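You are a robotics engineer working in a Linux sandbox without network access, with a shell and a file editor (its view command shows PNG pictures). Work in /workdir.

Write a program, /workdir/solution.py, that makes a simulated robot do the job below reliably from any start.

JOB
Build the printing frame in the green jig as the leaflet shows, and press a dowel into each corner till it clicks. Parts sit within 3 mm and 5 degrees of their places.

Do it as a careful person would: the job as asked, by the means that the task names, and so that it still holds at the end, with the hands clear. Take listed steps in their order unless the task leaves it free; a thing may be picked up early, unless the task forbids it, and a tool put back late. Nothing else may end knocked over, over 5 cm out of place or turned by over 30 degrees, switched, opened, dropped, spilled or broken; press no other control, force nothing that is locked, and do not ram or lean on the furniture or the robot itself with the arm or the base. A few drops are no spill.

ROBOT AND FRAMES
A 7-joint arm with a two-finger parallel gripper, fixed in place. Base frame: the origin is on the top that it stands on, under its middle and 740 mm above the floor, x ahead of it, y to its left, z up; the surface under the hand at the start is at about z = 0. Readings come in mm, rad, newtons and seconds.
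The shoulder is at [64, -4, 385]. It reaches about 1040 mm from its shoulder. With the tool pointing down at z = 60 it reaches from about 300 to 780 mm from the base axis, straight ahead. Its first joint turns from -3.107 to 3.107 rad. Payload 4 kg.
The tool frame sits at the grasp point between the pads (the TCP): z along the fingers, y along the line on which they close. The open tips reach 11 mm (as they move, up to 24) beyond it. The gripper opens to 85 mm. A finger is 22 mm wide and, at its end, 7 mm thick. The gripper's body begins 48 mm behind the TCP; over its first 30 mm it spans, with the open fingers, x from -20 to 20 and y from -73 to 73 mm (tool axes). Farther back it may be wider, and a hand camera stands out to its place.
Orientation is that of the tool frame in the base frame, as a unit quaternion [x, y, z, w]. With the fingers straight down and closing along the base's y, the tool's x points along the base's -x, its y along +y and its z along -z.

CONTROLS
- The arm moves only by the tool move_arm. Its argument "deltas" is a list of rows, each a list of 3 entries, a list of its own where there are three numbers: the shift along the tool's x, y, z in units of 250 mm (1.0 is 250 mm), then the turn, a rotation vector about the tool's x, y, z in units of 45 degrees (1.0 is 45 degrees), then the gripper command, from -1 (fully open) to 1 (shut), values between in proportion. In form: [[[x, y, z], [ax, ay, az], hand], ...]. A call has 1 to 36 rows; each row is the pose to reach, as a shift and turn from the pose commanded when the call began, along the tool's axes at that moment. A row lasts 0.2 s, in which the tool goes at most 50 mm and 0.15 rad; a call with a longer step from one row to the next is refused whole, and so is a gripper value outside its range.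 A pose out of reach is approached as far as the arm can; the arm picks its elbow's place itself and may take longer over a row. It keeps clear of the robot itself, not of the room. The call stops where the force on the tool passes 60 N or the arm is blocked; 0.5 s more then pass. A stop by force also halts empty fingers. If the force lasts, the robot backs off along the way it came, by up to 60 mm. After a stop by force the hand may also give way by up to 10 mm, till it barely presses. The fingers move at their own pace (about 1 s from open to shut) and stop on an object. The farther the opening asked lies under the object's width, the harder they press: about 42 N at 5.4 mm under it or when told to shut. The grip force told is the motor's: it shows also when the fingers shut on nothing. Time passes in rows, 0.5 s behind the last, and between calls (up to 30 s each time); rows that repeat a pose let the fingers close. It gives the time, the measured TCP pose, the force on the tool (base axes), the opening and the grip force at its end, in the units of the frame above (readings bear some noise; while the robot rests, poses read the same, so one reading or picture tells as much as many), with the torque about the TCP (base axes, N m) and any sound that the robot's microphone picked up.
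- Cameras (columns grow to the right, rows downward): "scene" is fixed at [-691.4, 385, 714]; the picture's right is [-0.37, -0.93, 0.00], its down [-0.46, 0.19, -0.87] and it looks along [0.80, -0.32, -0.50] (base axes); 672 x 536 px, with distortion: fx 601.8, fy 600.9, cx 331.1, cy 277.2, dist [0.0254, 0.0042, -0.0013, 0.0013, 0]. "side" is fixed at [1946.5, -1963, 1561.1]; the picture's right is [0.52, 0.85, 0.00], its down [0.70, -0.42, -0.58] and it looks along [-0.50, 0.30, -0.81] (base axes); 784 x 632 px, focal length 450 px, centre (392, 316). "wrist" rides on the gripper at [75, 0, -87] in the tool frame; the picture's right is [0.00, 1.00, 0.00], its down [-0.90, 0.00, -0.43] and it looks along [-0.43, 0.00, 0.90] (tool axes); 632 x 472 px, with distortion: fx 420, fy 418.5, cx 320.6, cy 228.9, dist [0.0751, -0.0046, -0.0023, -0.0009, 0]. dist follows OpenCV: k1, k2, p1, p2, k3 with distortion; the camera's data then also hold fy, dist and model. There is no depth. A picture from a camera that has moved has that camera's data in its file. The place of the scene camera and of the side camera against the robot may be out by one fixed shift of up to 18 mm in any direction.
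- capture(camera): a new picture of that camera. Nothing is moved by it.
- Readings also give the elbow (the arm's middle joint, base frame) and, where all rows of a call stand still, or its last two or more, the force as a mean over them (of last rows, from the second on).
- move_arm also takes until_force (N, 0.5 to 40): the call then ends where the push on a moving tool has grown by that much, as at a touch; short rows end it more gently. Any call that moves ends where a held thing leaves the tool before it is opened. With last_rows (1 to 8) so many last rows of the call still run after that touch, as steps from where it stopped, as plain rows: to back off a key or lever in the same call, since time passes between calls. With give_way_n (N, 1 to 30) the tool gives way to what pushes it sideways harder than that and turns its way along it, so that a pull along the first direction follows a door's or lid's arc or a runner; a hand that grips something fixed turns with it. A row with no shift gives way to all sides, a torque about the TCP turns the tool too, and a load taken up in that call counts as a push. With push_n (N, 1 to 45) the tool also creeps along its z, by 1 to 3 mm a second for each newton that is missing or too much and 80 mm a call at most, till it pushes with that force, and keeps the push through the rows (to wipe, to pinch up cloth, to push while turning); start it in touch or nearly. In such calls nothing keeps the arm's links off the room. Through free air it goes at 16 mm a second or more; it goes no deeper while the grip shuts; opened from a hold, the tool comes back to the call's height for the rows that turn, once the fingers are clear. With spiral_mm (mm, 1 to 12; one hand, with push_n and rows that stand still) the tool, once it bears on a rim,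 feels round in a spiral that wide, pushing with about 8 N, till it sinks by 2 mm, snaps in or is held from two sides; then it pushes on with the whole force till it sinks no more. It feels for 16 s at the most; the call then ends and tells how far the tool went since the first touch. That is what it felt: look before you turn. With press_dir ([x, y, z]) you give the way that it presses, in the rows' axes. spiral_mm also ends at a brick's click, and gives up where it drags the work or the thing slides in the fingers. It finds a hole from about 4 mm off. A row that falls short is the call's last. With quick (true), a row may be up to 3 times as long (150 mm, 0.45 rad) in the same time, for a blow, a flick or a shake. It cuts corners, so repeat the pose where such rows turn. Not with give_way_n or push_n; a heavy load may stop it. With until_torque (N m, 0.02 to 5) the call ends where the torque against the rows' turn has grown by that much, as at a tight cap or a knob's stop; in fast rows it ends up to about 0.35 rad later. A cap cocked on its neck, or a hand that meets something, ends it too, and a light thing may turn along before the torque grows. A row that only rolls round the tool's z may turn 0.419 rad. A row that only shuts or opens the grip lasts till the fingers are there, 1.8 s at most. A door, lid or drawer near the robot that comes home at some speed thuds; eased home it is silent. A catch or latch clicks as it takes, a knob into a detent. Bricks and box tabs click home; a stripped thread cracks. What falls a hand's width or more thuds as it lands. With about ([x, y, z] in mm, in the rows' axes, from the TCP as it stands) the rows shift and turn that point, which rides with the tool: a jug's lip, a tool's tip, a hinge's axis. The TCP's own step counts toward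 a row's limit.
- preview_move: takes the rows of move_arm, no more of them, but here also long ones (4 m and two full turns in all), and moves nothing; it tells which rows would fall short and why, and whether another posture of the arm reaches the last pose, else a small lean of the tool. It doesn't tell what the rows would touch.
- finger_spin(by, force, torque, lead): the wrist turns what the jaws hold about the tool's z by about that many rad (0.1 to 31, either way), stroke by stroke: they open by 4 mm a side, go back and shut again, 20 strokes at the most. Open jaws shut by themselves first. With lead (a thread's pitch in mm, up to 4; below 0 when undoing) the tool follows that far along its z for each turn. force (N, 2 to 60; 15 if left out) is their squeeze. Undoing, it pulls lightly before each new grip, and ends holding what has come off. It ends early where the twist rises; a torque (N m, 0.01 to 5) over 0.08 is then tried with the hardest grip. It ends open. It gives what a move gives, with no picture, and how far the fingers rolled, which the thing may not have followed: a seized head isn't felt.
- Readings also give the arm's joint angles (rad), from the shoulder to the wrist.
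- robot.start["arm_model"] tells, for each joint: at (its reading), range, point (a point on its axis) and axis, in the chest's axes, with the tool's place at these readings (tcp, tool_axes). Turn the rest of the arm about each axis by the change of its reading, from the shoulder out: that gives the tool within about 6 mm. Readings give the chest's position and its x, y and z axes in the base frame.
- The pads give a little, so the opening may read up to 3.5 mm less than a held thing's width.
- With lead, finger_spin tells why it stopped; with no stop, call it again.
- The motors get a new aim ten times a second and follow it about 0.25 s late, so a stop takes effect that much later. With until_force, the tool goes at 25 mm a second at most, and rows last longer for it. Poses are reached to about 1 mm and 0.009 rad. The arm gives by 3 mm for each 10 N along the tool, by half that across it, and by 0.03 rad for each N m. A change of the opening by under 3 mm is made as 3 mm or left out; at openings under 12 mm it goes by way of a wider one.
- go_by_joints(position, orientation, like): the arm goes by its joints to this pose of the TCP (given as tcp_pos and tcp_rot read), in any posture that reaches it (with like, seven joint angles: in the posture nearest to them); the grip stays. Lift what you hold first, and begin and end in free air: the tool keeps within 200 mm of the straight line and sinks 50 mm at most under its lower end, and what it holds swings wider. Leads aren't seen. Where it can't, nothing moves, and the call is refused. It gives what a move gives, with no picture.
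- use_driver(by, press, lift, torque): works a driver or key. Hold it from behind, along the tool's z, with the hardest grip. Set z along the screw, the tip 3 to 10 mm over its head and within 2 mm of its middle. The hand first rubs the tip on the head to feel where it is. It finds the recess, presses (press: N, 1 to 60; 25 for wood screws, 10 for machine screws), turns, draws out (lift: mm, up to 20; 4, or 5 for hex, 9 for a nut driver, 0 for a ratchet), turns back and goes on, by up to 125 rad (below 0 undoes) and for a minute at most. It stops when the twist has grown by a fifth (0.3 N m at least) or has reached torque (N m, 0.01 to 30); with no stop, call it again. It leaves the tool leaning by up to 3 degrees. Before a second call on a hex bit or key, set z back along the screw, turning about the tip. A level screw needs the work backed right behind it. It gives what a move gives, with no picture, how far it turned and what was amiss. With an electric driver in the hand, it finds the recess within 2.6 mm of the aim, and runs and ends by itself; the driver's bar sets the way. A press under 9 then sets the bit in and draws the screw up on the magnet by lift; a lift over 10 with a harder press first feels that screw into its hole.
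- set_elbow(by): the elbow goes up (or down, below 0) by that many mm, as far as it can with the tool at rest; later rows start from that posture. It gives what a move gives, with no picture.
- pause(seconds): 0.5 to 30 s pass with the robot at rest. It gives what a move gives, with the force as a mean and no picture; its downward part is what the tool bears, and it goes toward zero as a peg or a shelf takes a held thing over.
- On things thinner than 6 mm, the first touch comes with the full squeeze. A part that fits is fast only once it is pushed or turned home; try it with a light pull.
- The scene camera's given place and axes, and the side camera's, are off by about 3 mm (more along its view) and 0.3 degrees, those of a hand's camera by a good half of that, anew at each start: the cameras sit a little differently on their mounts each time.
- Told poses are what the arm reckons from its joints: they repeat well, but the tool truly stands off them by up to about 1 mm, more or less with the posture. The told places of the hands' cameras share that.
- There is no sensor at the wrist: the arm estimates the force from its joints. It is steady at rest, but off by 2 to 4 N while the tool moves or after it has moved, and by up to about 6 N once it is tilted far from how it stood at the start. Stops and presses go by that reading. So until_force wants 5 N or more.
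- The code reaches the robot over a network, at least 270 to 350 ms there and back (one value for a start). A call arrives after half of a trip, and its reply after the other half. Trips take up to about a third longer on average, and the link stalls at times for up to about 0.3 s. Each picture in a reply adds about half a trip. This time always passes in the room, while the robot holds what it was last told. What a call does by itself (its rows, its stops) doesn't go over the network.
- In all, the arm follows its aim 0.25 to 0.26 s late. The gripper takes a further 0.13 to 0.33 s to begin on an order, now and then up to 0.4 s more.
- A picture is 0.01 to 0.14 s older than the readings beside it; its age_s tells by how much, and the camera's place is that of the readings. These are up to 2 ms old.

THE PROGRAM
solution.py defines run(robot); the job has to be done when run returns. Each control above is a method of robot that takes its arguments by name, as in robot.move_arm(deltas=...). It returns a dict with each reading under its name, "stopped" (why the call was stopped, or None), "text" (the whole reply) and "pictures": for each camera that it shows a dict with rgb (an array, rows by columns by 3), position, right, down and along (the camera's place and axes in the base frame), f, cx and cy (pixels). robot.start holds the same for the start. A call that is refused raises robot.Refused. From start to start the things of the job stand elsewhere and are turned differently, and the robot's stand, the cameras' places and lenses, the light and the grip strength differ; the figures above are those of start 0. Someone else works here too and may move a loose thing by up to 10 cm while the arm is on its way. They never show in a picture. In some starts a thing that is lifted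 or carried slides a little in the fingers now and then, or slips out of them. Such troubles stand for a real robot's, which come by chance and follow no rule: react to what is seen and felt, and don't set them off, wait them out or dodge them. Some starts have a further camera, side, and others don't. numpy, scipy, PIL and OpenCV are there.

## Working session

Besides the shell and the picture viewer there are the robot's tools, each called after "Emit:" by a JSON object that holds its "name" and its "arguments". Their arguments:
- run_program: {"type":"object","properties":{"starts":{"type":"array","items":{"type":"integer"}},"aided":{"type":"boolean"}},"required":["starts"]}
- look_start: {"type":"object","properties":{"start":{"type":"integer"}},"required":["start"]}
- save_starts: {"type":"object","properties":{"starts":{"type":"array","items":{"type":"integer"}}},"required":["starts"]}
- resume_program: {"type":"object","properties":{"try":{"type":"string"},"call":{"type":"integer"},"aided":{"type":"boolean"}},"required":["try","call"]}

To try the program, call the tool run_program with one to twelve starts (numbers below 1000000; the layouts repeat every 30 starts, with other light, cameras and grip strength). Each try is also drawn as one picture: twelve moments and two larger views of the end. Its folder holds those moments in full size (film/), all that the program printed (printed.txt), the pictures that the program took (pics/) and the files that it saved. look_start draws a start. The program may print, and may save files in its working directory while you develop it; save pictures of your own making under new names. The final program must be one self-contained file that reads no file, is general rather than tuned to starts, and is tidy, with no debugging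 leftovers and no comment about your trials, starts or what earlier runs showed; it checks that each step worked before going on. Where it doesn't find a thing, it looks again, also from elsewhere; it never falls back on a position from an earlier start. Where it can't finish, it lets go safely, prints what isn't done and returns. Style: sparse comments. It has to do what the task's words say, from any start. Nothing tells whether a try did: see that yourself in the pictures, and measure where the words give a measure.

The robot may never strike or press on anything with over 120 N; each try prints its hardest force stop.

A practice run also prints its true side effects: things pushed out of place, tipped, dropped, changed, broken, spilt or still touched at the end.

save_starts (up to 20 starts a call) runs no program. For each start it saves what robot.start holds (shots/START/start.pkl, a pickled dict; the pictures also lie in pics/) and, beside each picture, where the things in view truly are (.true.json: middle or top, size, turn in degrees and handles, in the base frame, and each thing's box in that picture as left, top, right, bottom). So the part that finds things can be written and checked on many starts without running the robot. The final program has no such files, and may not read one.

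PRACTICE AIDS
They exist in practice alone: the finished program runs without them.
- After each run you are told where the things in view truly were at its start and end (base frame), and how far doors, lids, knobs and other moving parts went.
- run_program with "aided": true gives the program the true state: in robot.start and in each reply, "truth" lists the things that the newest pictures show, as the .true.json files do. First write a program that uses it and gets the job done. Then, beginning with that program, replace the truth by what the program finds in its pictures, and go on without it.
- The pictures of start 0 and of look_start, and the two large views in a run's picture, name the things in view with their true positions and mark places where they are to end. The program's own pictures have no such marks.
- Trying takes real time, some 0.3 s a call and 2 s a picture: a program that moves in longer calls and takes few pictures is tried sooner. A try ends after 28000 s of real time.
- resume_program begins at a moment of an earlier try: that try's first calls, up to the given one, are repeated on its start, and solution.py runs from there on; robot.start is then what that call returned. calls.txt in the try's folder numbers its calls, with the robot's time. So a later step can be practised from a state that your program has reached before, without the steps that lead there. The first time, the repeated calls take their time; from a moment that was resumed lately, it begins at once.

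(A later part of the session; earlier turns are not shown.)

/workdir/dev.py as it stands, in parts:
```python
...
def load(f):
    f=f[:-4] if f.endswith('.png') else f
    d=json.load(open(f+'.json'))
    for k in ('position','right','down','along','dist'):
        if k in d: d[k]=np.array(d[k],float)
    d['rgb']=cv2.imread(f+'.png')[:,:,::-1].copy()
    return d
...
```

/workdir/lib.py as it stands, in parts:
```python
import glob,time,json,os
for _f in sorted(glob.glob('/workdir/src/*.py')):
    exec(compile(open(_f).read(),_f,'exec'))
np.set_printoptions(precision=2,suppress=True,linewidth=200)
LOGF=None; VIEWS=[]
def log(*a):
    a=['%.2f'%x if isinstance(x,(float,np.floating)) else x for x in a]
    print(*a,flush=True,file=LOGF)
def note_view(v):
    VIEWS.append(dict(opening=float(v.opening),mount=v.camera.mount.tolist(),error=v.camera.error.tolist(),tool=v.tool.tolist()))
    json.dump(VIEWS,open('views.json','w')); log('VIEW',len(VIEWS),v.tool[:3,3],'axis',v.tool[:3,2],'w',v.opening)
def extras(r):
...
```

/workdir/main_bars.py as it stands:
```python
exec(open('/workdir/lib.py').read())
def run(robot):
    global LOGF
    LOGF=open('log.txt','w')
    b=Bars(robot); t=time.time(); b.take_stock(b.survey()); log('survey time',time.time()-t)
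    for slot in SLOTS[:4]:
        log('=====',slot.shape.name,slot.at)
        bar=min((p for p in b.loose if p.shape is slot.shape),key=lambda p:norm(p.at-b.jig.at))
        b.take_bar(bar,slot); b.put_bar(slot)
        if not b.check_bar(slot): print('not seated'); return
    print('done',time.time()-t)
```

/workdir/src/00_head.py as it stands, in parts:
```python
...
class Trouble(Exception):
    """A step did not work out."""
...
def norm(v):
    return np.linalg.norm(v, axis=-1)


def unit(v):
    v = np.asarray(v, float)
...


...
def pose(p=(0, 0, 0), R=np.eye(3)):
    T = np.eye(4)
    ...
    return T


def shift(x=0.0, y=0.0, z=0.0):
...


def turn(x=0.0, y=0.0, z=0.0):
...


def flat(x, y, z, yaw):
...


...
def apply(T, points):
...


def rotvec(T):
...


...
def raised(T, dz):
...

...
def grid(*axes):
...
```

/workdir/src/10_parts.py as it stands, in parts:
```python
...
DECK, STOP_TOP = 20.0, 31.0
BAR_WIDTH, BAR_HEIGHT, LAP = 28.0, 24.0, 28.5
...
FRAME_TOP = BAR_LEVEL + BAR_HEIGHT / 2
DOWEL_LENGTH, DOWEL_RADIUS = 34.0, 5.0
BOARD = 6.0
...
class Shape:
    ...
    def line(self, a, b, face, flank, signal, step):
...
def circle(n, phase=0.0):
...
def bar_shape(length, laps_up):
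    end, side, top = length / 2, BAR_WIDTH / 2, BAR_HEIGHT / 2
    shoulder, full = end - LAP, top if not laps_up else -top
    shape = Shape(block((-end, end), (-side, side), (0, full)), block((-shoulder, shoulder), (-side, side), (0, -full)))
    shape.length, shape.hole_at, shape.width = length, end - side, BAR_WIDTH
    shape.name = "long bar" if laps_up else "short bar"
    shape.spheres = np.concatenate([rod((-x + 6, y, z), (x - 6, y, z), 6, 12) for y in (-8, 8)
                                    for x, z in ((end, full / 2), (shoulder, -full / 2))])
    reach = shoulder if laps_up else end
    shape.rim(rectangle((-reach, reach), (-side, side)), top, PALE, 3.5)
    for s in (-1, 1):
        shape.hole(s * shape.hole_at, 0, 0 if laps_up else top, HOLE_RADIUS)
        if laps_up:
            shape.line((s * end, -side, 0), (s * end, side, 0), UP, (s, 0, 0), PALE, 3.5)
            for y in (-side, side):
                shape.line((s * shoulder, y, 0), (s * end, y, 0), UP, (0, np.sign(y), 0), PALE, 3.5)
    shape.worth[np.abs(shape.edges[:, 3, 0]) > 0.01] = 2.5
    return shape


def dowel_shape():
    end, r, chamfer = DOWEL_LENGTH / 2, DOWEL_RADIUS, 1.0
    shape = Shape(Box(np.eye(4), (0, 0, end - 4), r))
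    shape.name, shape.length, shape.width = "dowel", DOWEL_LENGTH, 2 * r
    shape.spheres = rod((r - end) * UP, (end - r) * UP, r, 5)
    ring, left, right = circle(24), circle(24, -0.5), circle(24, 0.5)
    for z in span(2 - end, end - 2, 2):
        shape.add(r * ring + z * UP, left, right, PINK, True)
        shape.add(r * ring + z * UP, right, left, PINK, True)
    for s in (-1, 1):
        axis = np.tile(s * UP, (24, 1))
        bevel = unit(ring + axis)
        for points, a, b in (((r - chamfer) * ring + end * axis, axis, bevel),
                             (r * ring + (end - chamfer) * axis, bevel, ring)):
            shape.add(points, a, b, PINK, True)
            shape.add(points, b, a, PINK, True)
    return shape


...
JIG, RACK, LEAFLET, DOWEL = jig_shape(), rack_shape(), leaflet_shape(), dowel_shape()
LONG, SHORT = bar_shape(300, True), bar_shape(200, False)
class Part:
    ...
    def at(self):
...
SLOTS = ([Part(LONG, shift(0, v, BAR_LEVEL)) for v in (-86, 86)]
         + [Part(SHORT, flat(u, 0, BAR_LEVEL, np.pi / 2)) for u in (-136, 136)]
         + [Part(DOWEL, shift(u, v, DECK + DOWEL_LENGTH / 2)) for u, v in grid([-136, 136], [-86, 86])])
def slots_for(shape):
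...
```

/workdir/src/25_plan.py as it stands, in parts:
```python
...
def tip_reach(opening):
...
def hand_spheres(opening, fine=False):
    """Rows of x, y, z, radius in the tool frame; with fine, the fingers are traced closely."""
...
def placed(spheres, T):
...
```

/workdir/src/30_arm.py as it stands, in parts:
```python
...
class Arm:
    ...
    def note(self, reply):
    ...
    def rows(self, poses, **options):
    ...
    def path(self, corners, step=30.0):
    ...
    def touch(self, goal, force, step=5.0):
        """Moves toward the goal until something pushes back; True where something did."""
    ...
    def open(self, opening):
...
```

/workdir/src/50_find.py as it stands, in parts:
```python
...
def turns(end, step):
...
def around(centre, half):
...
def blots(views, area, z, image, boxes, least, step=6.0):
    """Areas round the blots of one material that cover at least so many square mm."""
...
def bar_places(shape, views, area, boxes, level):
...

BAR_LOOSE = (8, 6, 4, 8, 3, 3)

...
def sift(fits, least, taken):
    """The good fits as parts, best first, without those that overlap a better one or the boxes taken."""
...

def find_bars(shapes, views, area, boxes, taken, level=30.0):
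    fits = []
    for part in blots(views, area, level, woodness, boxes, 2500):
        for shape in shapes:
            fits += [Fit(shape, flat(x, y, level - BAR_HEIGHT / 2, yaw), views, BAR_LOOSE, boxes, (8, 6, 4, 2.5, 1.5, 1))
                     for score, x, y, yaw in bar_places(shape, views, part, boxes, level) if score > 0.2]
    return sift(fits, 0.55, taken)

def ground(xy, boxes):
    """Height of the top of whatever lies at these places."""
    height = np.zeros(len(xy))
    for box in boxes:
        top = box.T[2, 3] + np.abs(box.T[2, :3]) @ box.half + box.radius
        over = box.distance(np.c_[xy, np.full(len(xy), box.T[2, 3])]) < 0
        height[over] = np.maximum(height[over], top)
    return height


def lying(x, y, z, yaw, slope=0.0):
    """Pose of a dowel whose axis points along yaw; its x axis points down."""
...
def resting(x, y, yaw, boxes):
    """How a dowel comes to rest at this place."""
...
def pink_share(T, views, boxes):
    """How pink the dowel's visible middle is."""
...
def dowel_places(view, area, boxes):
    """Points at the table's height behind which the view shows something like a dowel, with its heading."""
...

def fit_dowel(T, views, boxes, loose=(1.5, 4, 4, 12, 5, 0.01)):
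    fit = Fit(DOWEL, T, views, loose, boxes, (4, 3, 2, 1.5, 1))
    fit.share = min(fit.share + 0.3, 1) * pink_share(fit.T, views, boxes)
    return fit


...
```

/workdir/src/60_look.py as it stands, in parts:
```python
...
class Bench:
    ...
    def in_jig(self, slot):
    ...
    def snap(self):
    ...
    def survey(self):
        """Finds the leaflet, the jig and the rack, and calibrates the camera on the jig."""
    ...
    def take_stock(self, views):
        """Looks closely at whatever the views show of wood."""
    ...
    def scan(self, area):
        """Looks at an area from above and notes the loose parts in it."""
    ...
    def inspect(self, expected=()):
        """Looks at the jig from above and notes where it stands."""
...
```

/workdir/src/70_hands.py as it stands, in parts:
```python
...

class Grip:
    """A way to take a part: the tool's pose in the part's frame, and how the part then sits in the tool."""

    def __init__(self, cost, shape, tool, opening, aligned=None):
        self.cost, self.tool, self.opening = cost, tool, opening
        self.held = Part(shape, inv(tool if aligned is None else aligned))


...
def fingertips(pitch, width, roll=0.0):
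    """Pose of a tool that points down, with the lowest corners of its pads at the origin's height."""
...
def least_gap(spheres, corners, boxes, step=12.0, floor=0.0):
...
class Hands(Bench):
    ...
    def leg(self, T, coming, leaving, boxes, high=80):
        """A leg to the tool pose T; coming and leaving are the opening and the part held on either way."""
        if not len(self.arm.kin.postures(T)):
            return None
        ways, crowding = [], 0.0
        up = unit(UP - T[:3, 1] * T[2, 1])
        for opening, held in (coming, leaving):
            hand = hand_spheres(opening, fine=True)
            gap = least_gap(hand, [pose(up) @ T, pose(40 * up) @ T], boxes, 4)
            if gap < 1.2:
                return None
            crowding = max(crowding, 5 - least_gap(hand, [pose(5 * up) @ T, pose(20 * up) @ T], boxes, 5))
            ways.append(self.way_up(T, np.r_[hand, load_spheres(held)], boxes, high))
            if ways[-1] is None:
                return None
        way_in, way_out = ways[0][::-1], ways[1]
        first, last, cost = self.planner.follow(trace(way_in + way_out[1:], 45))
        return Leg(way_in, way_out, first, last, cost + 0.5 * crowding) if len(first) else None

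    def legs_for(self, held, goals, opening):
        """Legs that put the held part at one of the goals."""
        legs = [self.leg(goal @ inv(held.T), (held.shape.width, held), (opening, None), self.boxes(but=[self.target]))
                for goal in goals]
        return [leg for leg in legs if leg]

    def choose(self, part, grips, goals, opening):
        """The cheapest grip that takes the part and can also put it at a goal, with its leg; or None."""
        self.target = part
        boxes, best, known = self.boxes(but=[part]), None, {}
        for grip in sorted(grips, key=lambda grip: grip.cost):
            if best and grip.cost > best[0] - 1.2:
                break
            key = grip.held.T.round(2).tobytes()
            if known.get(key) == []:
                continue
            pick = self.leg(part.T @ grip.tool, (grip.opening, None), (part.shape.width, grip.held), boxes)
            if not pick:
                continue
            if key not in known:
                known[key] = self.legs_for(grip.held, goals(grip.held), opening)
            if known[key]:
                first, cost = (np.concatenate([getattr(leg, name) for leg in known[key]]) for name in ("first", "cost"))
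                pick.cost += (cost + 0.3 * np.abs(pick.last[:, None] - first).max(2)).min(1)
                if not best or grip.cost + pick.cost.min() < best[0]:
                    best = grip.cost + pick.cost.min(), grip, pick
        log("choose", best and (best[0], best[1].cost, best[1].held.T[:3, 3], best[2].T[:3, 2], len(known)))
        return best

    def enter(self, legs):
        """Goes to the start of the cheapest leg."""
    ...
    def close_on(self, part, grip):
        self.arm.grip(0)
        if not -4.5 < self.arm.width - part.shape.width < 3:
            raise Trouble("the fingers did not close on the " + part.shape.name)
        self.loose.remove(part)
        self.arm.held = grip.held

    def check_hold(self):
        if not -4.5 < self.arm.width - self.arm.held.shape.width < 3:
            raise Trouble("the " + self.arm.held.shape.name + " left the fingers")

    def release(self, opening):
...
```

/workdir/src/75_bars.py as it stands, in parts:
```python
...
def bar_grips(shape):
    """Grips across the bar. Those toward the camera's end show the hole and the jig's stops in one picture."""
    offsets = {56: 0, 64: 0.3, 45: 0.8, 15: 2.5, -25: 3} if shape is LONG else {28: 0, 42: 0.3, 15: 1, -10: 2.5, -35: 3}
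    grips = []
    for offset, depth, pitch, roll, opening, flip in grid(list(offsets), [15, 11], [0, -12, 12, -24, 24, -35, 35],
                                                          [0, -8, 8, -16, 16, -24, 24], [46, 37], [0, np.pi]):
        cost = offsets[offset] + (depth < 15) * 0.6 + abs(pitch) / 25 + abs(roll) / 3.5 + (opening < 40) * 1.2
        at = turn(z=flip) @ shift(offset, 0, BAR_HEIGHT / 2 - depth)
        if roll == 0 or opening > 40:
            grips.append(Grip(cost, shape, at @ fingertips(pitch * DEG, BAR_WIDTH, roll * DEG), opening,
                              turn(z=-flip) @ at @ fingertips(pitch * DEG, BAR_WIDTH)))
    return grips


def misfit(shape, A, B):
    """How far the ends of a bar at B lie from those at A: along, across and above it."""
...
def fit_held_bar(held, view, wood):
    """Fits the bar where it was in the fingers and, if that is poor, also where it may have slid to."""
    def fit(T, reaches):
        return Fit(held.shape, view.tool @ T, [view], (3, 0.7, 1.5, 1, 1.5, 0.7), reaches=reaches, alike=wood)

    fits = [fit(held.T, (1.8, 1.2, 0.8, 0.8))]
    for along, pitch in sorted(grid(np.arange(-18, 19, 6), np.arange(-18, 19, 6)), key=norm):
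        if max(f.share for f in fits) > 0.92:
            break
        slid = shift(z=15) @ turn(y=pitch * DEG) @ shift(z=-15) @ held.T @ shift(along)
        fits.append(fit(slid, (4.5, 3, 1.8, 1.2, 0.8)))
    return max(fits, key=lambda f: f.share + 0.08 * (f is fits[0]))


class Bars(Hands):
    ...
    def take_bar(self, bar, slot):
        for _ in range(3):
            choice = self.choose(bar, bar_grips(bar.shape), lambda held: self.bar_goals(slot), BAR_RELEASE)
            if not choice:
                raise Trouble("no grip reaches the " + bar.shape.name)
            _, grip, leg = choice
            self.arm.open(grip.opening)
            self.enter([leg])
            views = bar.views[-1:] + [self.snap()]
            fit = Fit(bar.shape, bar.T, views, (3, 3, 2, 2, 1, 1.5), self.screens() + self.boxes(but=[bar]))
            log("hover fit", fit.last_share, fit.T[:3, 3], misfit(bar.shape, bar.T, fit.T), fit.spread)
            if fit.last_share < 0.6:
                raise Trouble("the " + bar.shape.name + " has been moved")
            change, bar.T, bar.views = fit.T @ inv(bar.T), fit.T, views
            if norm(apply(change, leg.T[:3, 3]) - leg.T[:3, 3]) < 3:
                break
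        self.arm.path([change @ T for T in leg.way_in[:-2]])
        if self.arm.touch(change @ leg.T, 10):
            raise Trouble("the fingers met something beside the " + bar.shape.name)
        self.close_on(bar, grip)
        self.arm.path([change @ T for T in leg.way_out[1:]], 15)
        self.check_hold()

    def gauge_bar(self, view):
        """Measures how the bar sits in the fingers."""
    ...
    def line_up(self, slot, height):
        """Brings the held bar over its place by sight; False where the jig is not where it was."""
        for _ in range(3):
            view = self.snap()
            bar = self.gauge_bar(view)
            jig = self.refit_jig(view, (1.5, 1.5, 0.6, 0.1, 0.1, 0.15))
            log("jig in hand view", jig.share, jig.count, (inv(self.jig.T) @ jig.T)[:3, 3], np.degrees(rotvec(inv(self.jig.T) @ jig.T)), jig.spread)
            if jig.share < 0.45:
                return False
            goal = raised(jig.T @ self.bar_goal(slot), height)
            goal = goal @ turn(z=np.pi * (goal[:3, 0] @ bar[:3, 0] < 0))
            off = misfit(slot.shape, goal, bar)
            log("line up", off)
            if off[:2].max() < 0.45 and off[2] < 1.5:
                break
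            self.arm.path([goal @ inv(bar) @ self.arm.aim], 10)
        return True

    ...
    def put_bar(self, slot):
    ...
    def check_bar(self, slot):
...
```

View /workdir/v/a.png

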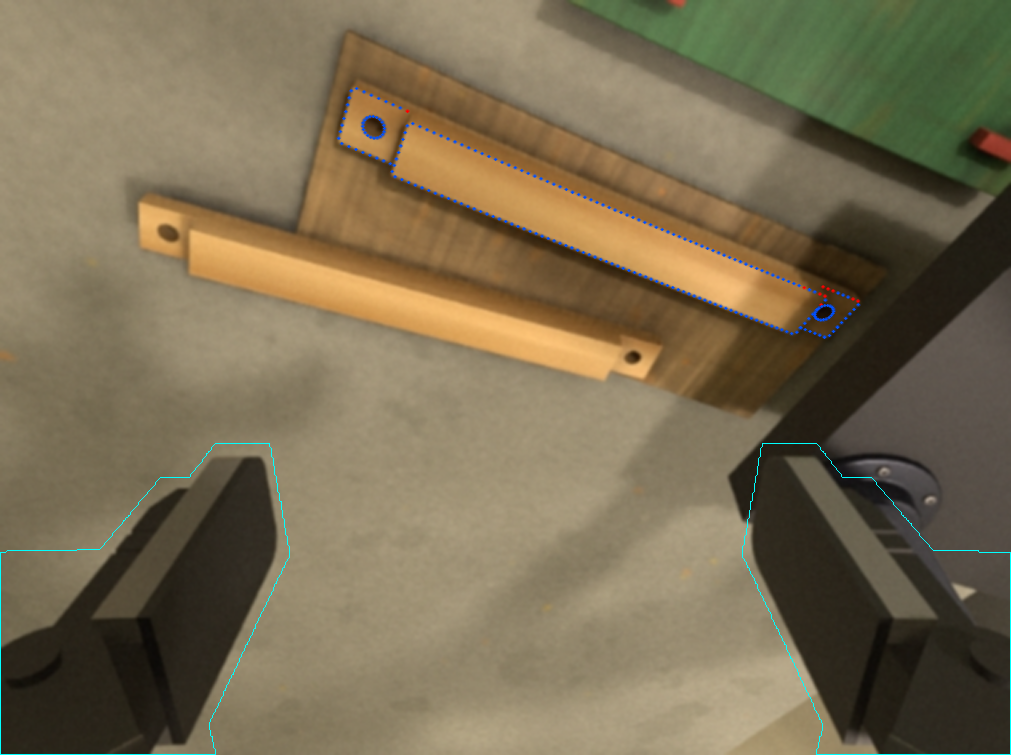

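```bash
cd /workdir && python3 - <<'E'
def sub(f,a,b,n=1):
    s=open(f).read(); assert a in s,(f,a); open(f,'w').write(s.replace(a,b,n))
s=open('src/50_find.py').read()
a=s.index('def find_bars('); b=s.index('def ground(')
s=s[:a]+'''def find_bars(shapes, views, area, boxes, taken, level=30.0):
    def fits_from(shape, T):
        fits = [Fit(shape, T, views, loose, boxes, (8, 6, 4, 2.5, 1.5, 1)) for loose in (BAR_FLAT, BAR_LOOSE)]
        return [fit for fit in fits if -4 < (placed(shape.spheres, fit.T) @ (0, 0, 1, -1)).min() < level]

    fits = [fit for part in blots(views, area, level, woodness, boxes, 2500) for shape in shapes
            for score, x, y, yaw in bar_places(shape, views, part, boxes, level) if score > 0.2
            for fit in fits_from(shape, flat(x, y, level - BAR_HEIGHT / 2, yaw))]
    sure = [box for bar in sift(fits, 0.88, taken) for box in bar.boxes]
    for bar in sift(fits, 0.42, taken + sure)[:2]:
        fits += [fit for shape in shapes for along in range(-96, 97, 12) for fit in fits_from(shape, bar.T @ shift(along))]
    return sift(fits, 0.7, taken)


'''+s[b:]
s=s.replace('BAR_LOOSE = (8, 6, 4, 8, 3, 3)','BAR_FLAT, BAR_LOOSE = (8, 6, 1, 0.3, 0.5, 3), (8, 6, 4, 8, 3, 3)')
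a=s.index('def fit_dowel(')
s=s[:a]+'''def stands(T):
    return abs(T[2, 2]) > 0.85


def fit_dowel(T, views, screens, boxes, play=4.0):
    """Fits a dowel that stands, or that lies as the boxes under it let it."""
    def fit_from(T, loose, reaches):
        fit = Fit(DOWEL, T, views, loose, screens + boxes, reaches)
        fit.share = (0.3 + 0.7 * fit.share) * pink_share(fit.T, views, screens + boxes)
        fit.last_share = (0.3 + 0.7 * fit.last_share) * pink_share(fit.T, views[-1:], screens + boxes)
        return fit

    reaches = (play, 0.75 * play, 2, 1.5, 1)
    if stands(T):
        return fit_from(T, (play / 4, play / 4, 3, 2, 2, 0.01), reaches)
    free = fit_from(T, (1.0, play, play, 12, 4, 0.01), reaches)
    rest = resting(*free.T[:2, 3], np.arctan2(free.T[1, 2], free.T[0, 2]), boxes)
    snapped = fit_from(rest, (0.05, 2, 2, 5, 0.2, 0.01), (2.5, 1.5, 1, 1))
    return snapped if snapped.share > free.share - 0.12 else free


def find_dowels(views, area, screens, boxes, sockets, taken):
    """Dowels that lie on the boxes or the table, or stand in the sockets."""
    guesses, view = [T for T in sockets if pink_share(T, views, screens) > 0.6], views[-1]
    for point, yaw in dowel_places(view, area, screens):
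        for z in np.array([0, BOARD, 18, DECK, 30, FRAME_TOP]) + DOWEL_RADIUS:
            x, y, _ = point + (view.eye - point) * (z - 8) / (view.eye[2] - 8)
            supported = np.abs(ground((x, y) + 5 * circle(8)[:, :2], boxes) + DOWEL_RADIUS - z).min() < 1.5
            for T in (resting(x, y, yaw, boxes), lying(x, y, z, yaw)):
                if supported and abs(T[2, 3] - z) < 4 and all(
                        norm(T[:3, 3] - G[:3, 3]) > 2 or abs(T[:3, 2] @ G[:3, 2]) < 0.99 for G in guesses):
                    guesses.append(T)
    fits = []
    for fit in sorted((fit_dowel(T, views, screens, boxes) for T in guesses), key=lambda fit: -fit.share):
        sight = unit(fit.T[:3, 3] - view.eye)
        if all(norm(np.cross(sight, other.T[:3, 3] - view.eye)) > 7 for other in fits):
            fits.append(fit)
    return sift(fits, 0.55, taken)
'''
open('src/50_find.py','w').write(s)
sub('src/75_bars.py','''    return max(fits, key=lambda f: f.share + 0.08 * (f is fits[0]))
''','''    doubts = [0] + [0.05 + 0.008 * misfit(held.shape, view.tool @ held.T, f.T)[0] for f in fits[1:]]
    best = fits[np.argmax([f.share - doubt for f, doubt in zip(fits, doubts)])]
    return best if best is fits[0] else fit(inv(view.tool) @ best.T, (2.5, 1.8, 1.2, 0.8))
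''')
sub('src/75_bars.py','''        self.arm.path([change @ T for T in leg.way_out[1:]], 15)
        self.check_hold()
''','''        self.arm.path([change @ T for T in leg.way_out[1:]], 15)
        self.gauge_bar(self.snap())
''')
sub('src/75_bars.py','''        for _ in range(3):
            view = self.snap()''','''        for _ in range(2):
            view = self.snap()''')
sub('src/75_bars.py','if off[:2].max() < 0.45 and','if off[:2].max() < 0.6 and')
sub('src/70_hands.py','gap = least_gap(hand, [pose(up) @ T,','gap = least_gap(hand, [pose(1.8 * up) @ T,')
sub('src/70_hands.py','''    def legs_for(self, held, goals, opening):
        """Legs that put the held part at one of the goals."""
        legs = [self.leg(goal @ inv(held.T), (held.shape.width, held), (opening, None), self.boxes(but=[self.target]))
                for goal in goals]
''','''    def legs_for(self, held, goals, opening, but=()):
        """Legs that put the held part at one of the goals."""
        boxes = self.boxes(but)
        legs = [self.leg(goal @ inv(held.T), (held.shape.width, held), (opening, None), boxes) for goal in goals]
''')
sub('src/70_hands.py','        self.target = part\n','')
sub('src/70_hands.py','goals(grip.held), opening)','goals(grip.held), opening, [part])')
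sub('src/70_hands.py','''            pick = self.leg(part.T @ grip.tool, (grip.opening, None), (part.shape.width, grip.held), boxes)''','''            pick = self.leg(part.T @ grip.tool, (grip.opening, None), (grip.width, grip.held), boxes)''')
sub('src/70_hands.py','''    def __init__(self, cost, shape, tool, opening, aligned=None):
        self.cost, self.tool, self.opening = cost, tool, opening
        self.held = Part(shape, inv(tool if aligned is None else aligned))
''','''    def __init__(self, cost, tool, opening, held):
        self.cost, self.tool, self.opening, self.held = cost, tool, opening, held
''')
sub('src/70_hands.py','(grip.width, grip.held)','(grip.held.width, grip.held)')
sub('src/70_hands.py','(held.shape.width, held)','(held.width, held)')
sub('src/70_hands.py','self.arm.width - part.shape.width','self.arm.width - grip.held.width')
sub('src/70_hands.py','self.arm.width - self.arm.held.shape.width','self.arm.width - self.arm.held.width')
sub('src/70_hands.py','''class Grip:''','''class Held(Part):
    """A part in the tool's frame, with its width between the fingers."""

    def __init__(self, shape, tool, width):
        super().__init__(shape, inv(tool))
        self.width = width


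class Grip:''')
sub('src/75_bars.py','''            grips.append(Grip(cost, shape, at @ fingertips(pitch * DEG, BAR_WIDTH, roll * DEG), opening,
                              turn(z=-flip) @ at @ fingertips(pitch * DEG, BAR_WIDTH)))
''','''            held = Held(shape, at @ fingertips(pitch * DEG, BAR_WIDTH), BAR_WIDTH)
            grips.append(Grip(cost, turn(z=flip) @ at @ fingertips(pitch * DEG, BAR_WIDTH, roll * DEG), opening, held))
''')
sub('src/75_bars.py','at = turn(z=flip) @ shift(offset','at = shift(offset')
sub('src/10_parts.py','shape.length, shape.hole_at, shape.width = length, end - side, BAR_WIDTH','shape.length, shape.hole_at = length, end - side')
sub('src/10_parts.py','shape.name, shape.length, shape.width = "dowel", DOWEL_LENGTH, 2 * r','shape.name, shape.length = "dowel", DOWEL_LENGTH')
E
cat > src/80_dowels.py <<'E'


# ---------------------------------------------------------------- dowels

DOWEL_WIDTH, DOWEL_RELEASE = 2 * DOWEL_RADIUS, 22.0
LENGTHWISE = turn(y=-np.pi / 2)


def setting_grips(dowel):
    """Grips that leave one end free for the hole; in the fingers, the dowel's z points away from that end."""
    grips = []
    if stands(dowel.T):
        for yaw, pitch, opening in grid(turns(360, 22.5), np.array([0, -15, 15, -30, 30, -45, 45]) * DEG, [26, 19]):
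            tool = shift(z=3 - 4 * abs(np.sin(pitch))) @ fingertips(pitch, DOWEL_WIDTH)
            grips.append(Grip(abs(pitch) + (opening < 20), turn(z=yaw) @ tool, opening, Held(DOWEL, tool, DOWEL_WIDTH)))
        return grips
    for pitch, corner, opening, flip in grid(np.array([45, 50, 40, 35]) * DEG, [-9.5, -11.5], [26, 18], [0, np.pi]):
        tool = shift(corner + 11 * np.cos(pitch), 0, -DOWEL_RADIUS) @ fingertips(pitch, DOWEL_WIDTH)
        cost = 6 * abs(pitch - 45 * DEG) + 0.4 * (corner < -10) + (opening < 20)
        grips.append(Grip(cost, LENGTHWISE @ turn(z=flip) @ tool, opening, Held(DOWEL, inv(LENGTHWISE) @ tool, DOWEL_WIDTH)))
    return grips


def shifting_grips():
    """Grips that only serve to move a lying dowel: by its sides or by its ends."""
    grips = []
    for pitch, offset, tight, ends, flip in grid(np.array([0, -15, 15, -30, 30, 45]) * DEG, [0, -1, 1], [0, 1], [0, 1], [0, np.pi]):
        width = DOWEL_LENGTH if ends else DOWEL_WIDTH
        lowest = min(1, abs(pitch) / 0.6) * 11 * np.cos(pitch) * np.sign(pitch)
        if ends and offset and pitch:
            continue
        tool = turn(z=ends * np.pi / 2) @ shift(lowest + offset * (6 if ends else 11), 0, -DOWEL_RADIUS) @ fingertips(pitch, width)
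        cost = 1.5 * abs(pitch) + 0.7 * abs(offset) + tight + ends
        grips.append(Grip(cost, LENGTHWISE @ turn(z=flip) @ tool, width + (7 if tight else 15), Held(DOWEL, LENGTHWISE @ tool, width)))
    return grips


def free_length(held):
    """How far the dowel stands out beyond the pads."""
    corners = grid([-11, 11], [0], [tip_reach(DOWEL_WIDTH)])
    return apply(inv(held.T), corners)[:, 2].min() + DOWEL_LENGTH / 2


class Dowels(Bars):
    """Sets the dowels and presses them home."""

    def hole(self, slot):
        """The middle of a corner's hole, at the top of the frame."""
        bar = next(bar for bar in slots_for(SHORT) if bar.at[0] == slot.at[0])
        holes = apply(self.in_jig(bar).T, [(s * SHORT.hole_at, 0, 0) for s in (-1, 1)])
        return np.r_[holes[norm(holes - self.in_jig(slot).at).argmin(), :2], FRAME_TOP]

    def hole_goals(self, slot, held):
        depth = min(free_length(held) - 1.5, 10.5)
        return [pose(self.hole(slot) + (DOWEL_LENGTH / 2 - depth) * UP) @ turn(z=yaw) for yaw in turns(360, 22.5)]

    def take_dowel(self, dowel, choose):
        for _ in range(3):
            choice = choose()
            if not choice:
                return False
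            _, grip, leg = choice
            self.arm.open(max(grip.opening, 45))
            self.enter([leg])
            views = dowel.views[-1:] + [self.snap()]
            fit = fit_dowel(dowel.T, views, self.screens(), self.boxes(but=[dowel]), 3)
            log("hover fit", fit.share, fit.last_share, fit.T[:3, 3], fit.T[:3, 3] - dowel.at, fit.T[:3, 2], dowel.T[:3, 2])
            if fit.last_share < 0.55:
                raise Trouble("the dowel has been moved")
            change, dowel.T, dowel.views = fit.T @ inv(dowel.T), fit.T, views
            if norm(apply(change, leg.T[:3, 3]) - leg.T[:3, 3]) < 2.5 and norm(rotvec(change)) < 5 * DEG:
                break
        self.arm.open(grip.opening)
        goal = change @ leg.T
        self.arm.path([change @ T for T in leg.way_in[:-2]])
        blocked = self.arm.touch(raised(goal, 4), 8)
        if not blocked and not stands(dowel.T) and self.arm.touch(raised(goal, -3), 6, 1.5):
            log("touch at", self.arm.T[:3, 3] - goal[:3, 3])
            blocked = self.arm.T[2, 3] - goal[2, 3] > 2.8
        elif not blocked:
            self.arm.line(goal, 3)
        if blocked:
            raise Trouble("the fingers met something beside the dowel")
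        self.close_on(dowel, grip)
        self.snap()
        self.arm.path([change @ T for T in leg.way_out[1:]], 12)
        self.gauge_dowel()
        return True

    def gauge_dowel(self):
        self.check_hold()
        view, held = self.snap(), self.arm.held
        fit = Fit(DOWEL, view.tool @ held.T, [view], (0.7, 0.5, 1.5, 1, 2, 0.01), (), (2.5, 1.5, 1, 0.8))
        D = inv(view.tool @ held.T) @ fit.T
        log("gauge dowel", fit.share, fit.count, D[:3, 3], np.degrees(rotvec(D)), fit.spread)

    def set_dowel(self, slot):
        held = self.arm.held
        legs = self.legs_for(held, self.hole_goals(slot, held), DOWEL_RELEASE)
        if not legs:
            raise Trouble("the dowel cannot be set in this grip")
        leg = self.enter(legs)
        self.gauge_dowel()
        self.arm.path(leg.way_in[1:-1], 15)
        self.gauge_dowel()
        self.arm.touch(leg.T, 6, 2)
        log("left", self.arm.T[:3, 3] - leg.T[:3, 3])
        if self.arm.T[2, 3] - leg.T[2, 3] > 4:
            self.arm.rows([self.arm.aim] * 3, push_n=10, spiral_mm=5, press_dir=(-self.arm.aim[2, :3]).tolist())
            log("spiral", self.arm.reply["text"], self.arm.T[:3, 3] - leg.T[:3, 3])
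        self.gauge_dowel()
        self.release(DOWEL_RELEASE)
        self.snap()
        self.arm.path([pose(self.arm.aim[:3, 3] - leg.T[:3, 3]) @ T for T in leg.way_out[1:]], 12)

    def press_dowel(self, slot):
        top = self.hole(slot) + (DECK + DOWEL_LENGTH - FRAME_TOP) * UP
        boxes, legs = self.boxes(), []
        for tilt in np.array([0, 8, 16, 24, 30]) * DEG:
            for yaw, side in grid(turns(360, 30), [-1, 1] if tilt else [0]):
                T = pose(top) @ turn(z=yaw) @ DOWNWARD @ turn(y=side * tilt) @ shift(z=-tip_reach(0))
                leg = self.leg(T, (0, None), (0, None), boxes, 70)
                if leg:
                    leg.cost += 5 * tilt
                    legs.append(leg)
            if min((leg.cost.min() for leg in legs), default=9) < 5 * tilt + 1.5:
                break
        if not legs:
            raise Trouble("the dowel cannot be reached from above")
        self.arm.open(0)
        leg = self.enter(legs)
        self.snap()
        self.arm.path(leg.way_in[1:-3] + [raised(leg.T, 30)])
        self.arm.touch(raised(leg.T, -2), 6, 3)
        log("first touch", self.arm.T[:3, 3] - leg.T[:3, 3])
        for force in (15, 25, 35, 45):
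            self.arm.rows([self.arm.aim] * 5, push_n=force, press_dir=(-self.arm.aim[2, :3]).tolist())
            log("pressed", force, self.arm.T[:3, 3] - leg.T[:3, 3], self.arm.reply["text"])
            if self.arm.T[2, 3] - leg.T[2, 3] < 1:
                break
        self.arm.path([raised(leg.T, 30)] + leg.way_out[-1:])
        self.snap()
        self.laid[slot] = slot
E
cat > solution.py <<'E'
exec(open('/workdir/lib.py').read())
def run(robot):
    global LOGF
    LOGF=open('log.txt','w')
    b=Dowels(robot); t=time.time(); b.take_stock(b.survey()); log('survey time',time.time()-t)
    for slot in SLOTS[:4]:
        log('=====',slot.shape.name,slot.at)
        bar=min((p for p in b.loose if p.shape is slot.shape),key=lambda p:norm(p.at-b.jig.at))
        b.take_bar(bar,slot); b.put_bar(slot)
        if not b.check_bar(slot): print('not seated'); return
    pickle.dump((b.camera,b.leaflet.T,b.jig.T,b.rack.T,[p.T for p in b.laid.values()],b.planner.room[1].T),open('state.pkl','wb')) if 0 else 0
    b.scan(around(b.rack.at,150))
    for slot in SLOTS[4:]:
        log('=====',slot.shape.name,slot.at)
        for d in [p for p in b.loose if p.shape is DOWEL]:
            if b.take_dowel(d,lambda:b.choose(d,setting_grips(d),lambda held:b.hole_goals(slot,held),DOWEL_RELEASE)): break
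        else:
            print('no dowel'); return
        b.set_dowel(slot); b.press_dowel(slot)
    b.inspect()
    print('done',time.time()-t)
E
python3 - <<'E'
exec(open('/workdir/lib.py').read())
d=Part(DOWEL,lying(0,0,5,0))
for g in setting_grips(d)[:6]+setting_grips(Part(DOWEL,shift(z=23)))[:14:2]: print(g.cost,(d.T@g.tool)[:3,2],free_length(g.held),placed(hand_spheres(10,True),d.T@g.tool)[:,2].min())
for g in shifting_grips()[:50:3]: print(g.cost,(d.T@g.tool)[:3,2],(d.T@g.tool)[:3,1],apply(d.T@g.tool,(0,0,24.4)),(d.T@g.tool@g.held.T)[:3,[0,3]].T.ravel())
E
```

```text
0.0 [ 0.71 -0.   -0.71] 10.943650813895953 -3.552713678800501e-15
0.0 [-0.71  0.   -0.71] 10.943650813895953 -3.552713678800501e-15
1.0 [ 0.71 -0.   -0.71] 10.943650813895953 -3.552713678800501e-15
1.0 [-0.71  0.   -0.71] 10.943650813895953 -3.552713678800501e-15
0.4 [ 0.71 -0.   -0.71] 12.943650813895957 -3.552713678800501e-15
0.4 [-0.71  0.   -0.71] 12.943650813895957 -3.552713678800501e-15
0.0 [-1. -0. -0.] 20.0 -76.99999999999997
0.2617993877991494 [-0.97 -0.    0.26] 18.964723819589913 -106.14788533628466
0.2617993877991494 [-0.97 -0.   -0.26] 18.964723819589913 -42.26395017512246
0.5235987755982988 [-0.87 -0.    0.5 ] 18.000000000000004 -134.16866708420915
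0.5235987755982988 [-0.87 -0.   -0.5 ] 18.000000000000004 -4.526279441628823
0.7853981633974483 [-0.71 -0.    0.71] 17.17157287525381 -189.04020228303415
0.7853981633974483 [-0.71 -0.   -0.71] 17.17157287525381 -2.778174593052018
0.0 [ 0. -0. -1.] [ 0. -1.  0.] [0.   0.   0.01] [ 0.  0. -1.  0.  0.  5.]
1.0 [-0.  0. -1.] [-1.  0.  0.] [-0.    0.   -1.22] [-0.  0. -1. -0.  0.  5.]
2.0 [ 0. -0. -1.] [ 1. -0.  0.] [ 0.   -0.   -1.22] [ 0.  0. -1.  0.  0.  5.]
0.7 [ 0.  0. -1.] [0. 1. 0.] [11.   -0.    0.01] [-0.  0. -1.  0.  0.  5.]
1.7 [ 0. -0. -1.] [ 0. -1.  0.] [-11.     0.     0.01] [ 0.  0. -1.  0.  0.  5.]
2.7 [-0.  0. -1.] [-1.  0.  0.] [ 0.    6.   -1.22] [-0.  0. -1. -0.  0.  5.]
1.7 [ 0. -0. -1.] [ 1. -0.  0.] [ 0.    6.   -1.22] [ 0.  0. -1.  0.  0.  5.]
1.7 [ 0.  0. -1.] [0. 1. 0.] [-11.     0.     0.01] [-0.  0. -1.  0.  0.  5.]
0.39269908169872414 [-0.26 -0.   -0.97] [ 0. -1.  0.] [-4.63  0.    2.86] [ 0.  0. -1.  0.  0.  5.]
1.3926990816987241 [-0.    0.26 -0.97] [-1.  0.  0.] [0.   4.95 1.67] [-0.  0. -1.  0.  0.  5.]
2.392699081698724 [ 0.   -0.26 -0.97] [ 1. -0.  0.] [-0.   -4.95  1.67] [ 0. -0. -1.  0. -0.  5.]
1.092699081698724 [ 0.26  0.   -0.97] [0. 1. 0.] [15.63 -0.    2.86] [-0. -0. -1.  0. -0.  5.]
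1.092699081698724 [-0.26 -0.   -0.97] [ 0. -1.  0.] [6.37 0.   2.86] [ 0.  0. -1.  0.  0.  5.]
2.092699081698724 [ 0.26  0.   -0.97] [0. 1. 0.] [-6.37  0.    2.86] [-0. -0. -1. -0. -0.  5.]
1.3926990816987241 [ 0.    0.26 -0.97] [ 1. -0.  0.] [0.   4.95 1.67] [ 0.  0. -1. -0.  0.  5.]
1.3926990816987241 [-0.26  0.   -0.97] [0. 1. 0.] [-4.63  0.    2.86] [-0.  0. -1. -0. -0.  5.]
1.092699081698724 [ 0.26 -0.   -0.97] [ 0. -1.  0.] [-6.37  0.    2.86] [ 0.  0. -1. -0.  0.  5.]
```

```bash
cd /workdir && python3 - <<'E'
def sub(f,a,b,n=1):
    s=open(f).read(); assert a in s,(f,a); open(f,'w').write(s.replace(a,b,n))
sub('src/80_dowels.py','''        blocked = self.arm.touch(raised(goal, 4), 8)
        if not blocked and not stands(dowel.T) and self.arm.touch(raised(goal, -3), 6, 1.5):
            log("touch at", self.arm.T[:3, 3] - goal[:3, 3])
            blocked = self.arm.T[2, 3] - goal[2, 3] > 2.8
        elif not blocked:
            self.arm.line(goal, 3)
        if blocked:
            raise Trouble("the fingers met something beside the dowel")
''','''        growth = (tip_reach(grip.held.width) - tip_reach(grip.opening)) * -goal[2, 2]
        touched = self.arm.touch(raised(goal, 4), 8)
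        touched = touched or (not stands(dowel.T) and self.arm.touch(raised(goal, -3 - growth), 6, 1.5))
        log("touch at", touched, self.arm.T[:3, 3] - goal[:3, 3], growth)
        if self.arm.T[2, 3] + growth - goal[2, 3] > 2.8 and touched:
            raise Trouble("the fingers met something beside the dowel")
        if not touched or growth > 0.8:
            self.arm.line(raised(self.arm.aim, growth) if touched else goal, 3)
''')
open('lib.py','a').write('''
import pickle,types
class Counted:
    def __init__(s,robot,base=0): s._r=robot; s.calls=base; s.start=robot.start; s.Refused=robot.Refused
    def __getattr__(s,k):
        f=getattr(s._r,k)
        def g(**kw):
            s.calls+=1; return f(**kw)
        return g
SHAPES={'long bar':LONG,'short bar':SHORT,'dowel':DOWEL}
def save_state(b,name):
    a=b.arm; pp=lambda p:(p.shape.name,p.T)
    pickle.dump(dict(start=b.robot.start,calls=b.robot.calls,error=b.camera.error,greys=b.camera.greys,leaflet=b.leaflet.T,room=[(x.T,x.half,x.radius) for x in b.planner.room],
      jig=b.jig.T,rack=b.rack and b.rack.T,laid=[(SLOTS.index(k),v.T) for k,v in b.laid.items()],loose=[pp(p) for p in b.loose],aim=a.aim,opening=a.opening,reply=a.reply,
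      held=a.held and (pp(a.held),a.held.width)),open('state_%s.pkl'%name,'wb'))
    log('STATE',name,'call',b.robot.calls)
def load_state(cls,robot,f):
    d=pickle.load(open(f,'rb')); r=Counted(robot,d['calls']); r.start=d['start']; b=cls(r); a=b.arm
    b.camera.error=d['error']; b.camera.greys=d['greys']; b.leaflet=Part(LEAFLET,d['leaflet']); b.planner.room=[Box(*x) for x in d['room']]
    b.jig=Part(JIG,d['jig']); b.rack=None if d['rack'] is None else Part(RACK,d['rack']); b.laid={SLOTS[k]:Part(SLOTS[k].shape,T) for k,T in d['laid']}
    b.loose=[Part(SHAPES[n],T) for n,T in d['loose']]; a.note(d['reply']); a.aim=d['aim']; a.opening=d['opening']
    if d['held']: a.held=Held(SHAPES[d['held'][0][0]],inv(d['held'][0][1]),d['held'][1])
    return b
''')
sub('solution.py','b=Dowels(robot)','b=Dowels(Counted(robot))')
s=open('solution.py').read()
import re
s=re.sub(r"    pickle.dump.*\n","    save_state(b,'bars')\n",s); open('solution.py','w').write(s)
E
cat solution.py | head -14
```

```text
exec(open('/workdir/lib.py').read())
def run(robot):
    global LOGF
    LOGF=open('log.txt','w')
    b=Dowels(Counted(robot)); t=time.time(); b.take_stock(b.survey()); log('survey time',time.time()-t)
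    for slot in SLOTS[:4]:
        log('=====',slot.shape.name,slot.at)
        bar=min((p for p in b.loose if p.shape is slot.shape),key=lambda p:norm(p.at-b.jig.at))
        b.take_bar(bar,slot); b.put_bar(slot)
        if not b.check_bar(slot): print('not seated'); return
    save_state(b,'bars')
    b.scan(around(b.rack.at,150))
    for slot in SLOTS[4:]:
        log('=====',slot.shape.name,slot.at)
```

Emit:
{"name": "run_program", "arguments": {"starts": [1,12,18]}}

```text
start 1: the program ran to its end; ended at 216 s after 112 calls; force stops 0; side effects: none; picture: runs/014_start1/film.png
truly, at the start (base frame, mm): frame jig middle [429.0, -73.0, 16.0], turned 60.0 degrees; long frame bar middle [224.0, 254.0, 18.0], turned 46.0 degrees; short frame bar middle [687.0, -239.0, 18.0], turned 30.0 degrees; long frame bar middle [329.0, 276.0, 18.0], turned -139.0 degrees; short frame bar middle [702.0, -298.0, 18.0], turned -149.0 degrees; beech dowel middle [668.0, -211.0, 11.0], turned -110.0 degrees; beech dowel middle [707.0, -182.0, 11.0], turned -79.0 degrees; beech dowel middle [565.0, -236.0, 11.0], turned -123.0 degrees; beech dowel middle [719.0, -145.0, 23.0], turned 30.0 degrees; frame leaflet middle [661.0, 168.0, 133.0], turned -44.0 degrees
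truly, at the end (base frame, mm): frame jig middle [429.0, -73.0, 16.0], turned 60.0 degrees; long frame bar middle [354.0, -30.0, 33.0], turned 60.0 degrees; short frame bar middle [362.0, -192.0, 33.0], turned -29.0 degrees; long frame bar middle [504.0, -115.0, 33.0], turned 60.0 degrees; short frame bar middle [702.0, -298.0, 18.0], turned -149.0 degrees; beech dowel middle [668.0, -211.0, 11.0], turned -113.0 degrees; beech dowel middle [707.0, -182.0, 11.0], turned -77.0 degrees; beech dowel middle [565.0, -236.0, 11.0], turned -132.0 degrees; beech dowel middle [719.0, -145.0, 23.0], turned 30.0 degrees; frame leaflet middle [661.0, 168.0, 133.0], turned -44.0 degrees
truly, parts that move: brown mailer front wall turns from 90 (shut) to 0 (open) degrees: 0 at the start, 0 to 0 on the way, 0 at the end; brown mailer right front ear turns from 90 (shut) to 0 (open) degrees: -0 at the start, -0 to -0 on the way, -0 at the end
not seated

start 12: the program crashed; ended at 58 s after 25 calls; force stops 0; side effects: none; picture: runs/014_start12/film.png
truly, at the start (base frame, mm): frame jig middle [325.0, 240.0, 16.0], turned 0.0 degrees; long frame bar middle [15.0, 307.0, 18.0], turned 95.0 degrees; short frame bar middle [614.0, 284.0, 18.0], turned 86.0 degrees; long frame bar middle [81.0, 312.0, 18.0], turned 95.0 degrees; short frame bar middle [676.0, 280.0, 18.0], turned 86.0 degrees; beech dowel middle [506.0, 356.0, 5.0], turned -4.0 degrees; beech dowel middle [583.0, 325.0, 11.0], turned 41.0 degrees; beech dowel middle [549.0, 184.0, 11.0], turned 73.0 degrees; beech dowel middle [652.0, 159.0, 9.0], turned -121.0 degrees; dowel board middle [613.0, 284.0, 9.0], turned -4.0 degrees
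truly, at the end (base frame, mm): frame jig middle [325.0, 240.0, 16.0], turned 0.0 degrees; long frame bar middle [15.0, 307.0, 18.0], turned 95.0 degrees; short frame bar middle [614.0, 284.0, 18.0], turned 86.0 degrees; long frame bar middle [81.0, 312.0, 18.0], turned 95.0 degrees; short frame bar middle [676.0, 280.0, 18.0], turned 86.0 degrees; beech dowel middle [506.0, 356.0, 5.0], turned -4.0 degrees; beech dowel middle [583.0, 325.0, 11.0], turned 41.0 degrees; beech dowel middle [549.0, 184.0, 11.0], turned 73.0 degrees; beech dowel middle [652.0, 159.0, 9.0], turned -121.0 degrees; dowel board middle [613.0, 284.0, 9.0], turned -4.0 degrees; frame leaflet middle [354.0, 523.0, 133.0], turned -1.0 degrees
Traceback (most recent call last):
  File "solution.py", line 9, in run
    b.take_bar(bar,slot); b.put_bar(slot)
    ~~~~~~~~~~^^^^^^^^^^
  File "/workdir/src/75_bars.py", line 63, in take_bar
    raise Trouble("no grip reaches the " + bar.shape.name)
<run_path>.Trouble: no grip reaches the long bar

start 18: the program ran to its end; ended at 333 s after 177 calls; force stops 0; side effects: none; picture: runs/014_start18/film.png
truly, at the start (base frame, mm): frame jig middle [275.0, 290.0, 16.0], turned 0.0 degrees; long frame bar middle [-72.0, 425.0, 18.0], turned 94.0 degrees; short frame bar middle [577.0, 296.0, 18.0], turned 90.0 degrees; long frame bar middle [13.0, 339.0, 18.0], turned 89.0 degrees; short frame bar middle [635.0, 184.0, 18.0], turned -86.0 degrees; beech dowel middle [489.0, 274.0, 11.0], turned -14.0 degrees; beech dowel middle [478.0, 168.0, 5.0], turned -13.0 degrees; beech dowel middle [471.0, 214.0, 5.0], turned -178.0 degrees; beech dowel middle [458.0, 410.0, 5.0], turned -12.0 degrees; dowel board middle [576.0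, 296.0, 9.0], turned 0.0 degrees; frame leaflet middle [387.0, 576.0, 133.0], turned -2.0 degrees
truly, at the end (base frame, mm): frame jig middle [275.0, 290.0, 16.0], turned 0.0 degrees; long frame bar middle [274.0, 376.0, 33.0], turned 0.0 degrees; short frame bar middle [139.0, 289.0, 33.0], turned 90.0 degrees; long frame bar middle [274.0, 203.0, 33.0], turned 0.0 degrees; short frame bar middle [411.0, 290.0, 33.0], turned -90.0 degrees; beech dowel middle [489.0, 274.0, 11.0], turned -13.0 degrees; beech dowel middle [138.0, 203.0, 46.0], turned 9.0 degrees; beech dowel middle [471.0, 214.0, 5.0], turned -178.0 degrees; beech dowel middle [458.0, 410.0, 5.0], turned -11.0 degrees; long bar board middle [-20.0, 340.0, 3.0], turned -1.0 degrees; frame leaflet middle [387.0, 576.0, 133.0], turned -2.0 degrees; dowel board middle [576.0, 296.0, 9.0], turned 0.0 degrees
truly, parts that move: brown mailer right front ear turns from 90 (shut) to 0 (open) degrees: -0 at the start, -0 to -0 on the way, -0 at the end; brown mailer right back ear turns from 90 (shut) to 0 (open) degrees: 0 at the start, 0 to 0 on the way, 0 at the end; brown mailer right outer wall turns from 90 (shut) to 0 (open) degrees: -0 at the start, -0 to -0 on the way, -0 at the end; brown mailer right lid wing turns from 90 (shut) to 0 (open) degrees: 0 at the start, 0 to 0 on the way, 0 at the end; brown mailer right inner wall turns from 90 (shut) to 0 (open) degrees: 0 at the start, 0 to 0 on the way, 0 at the end
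no dowel
```

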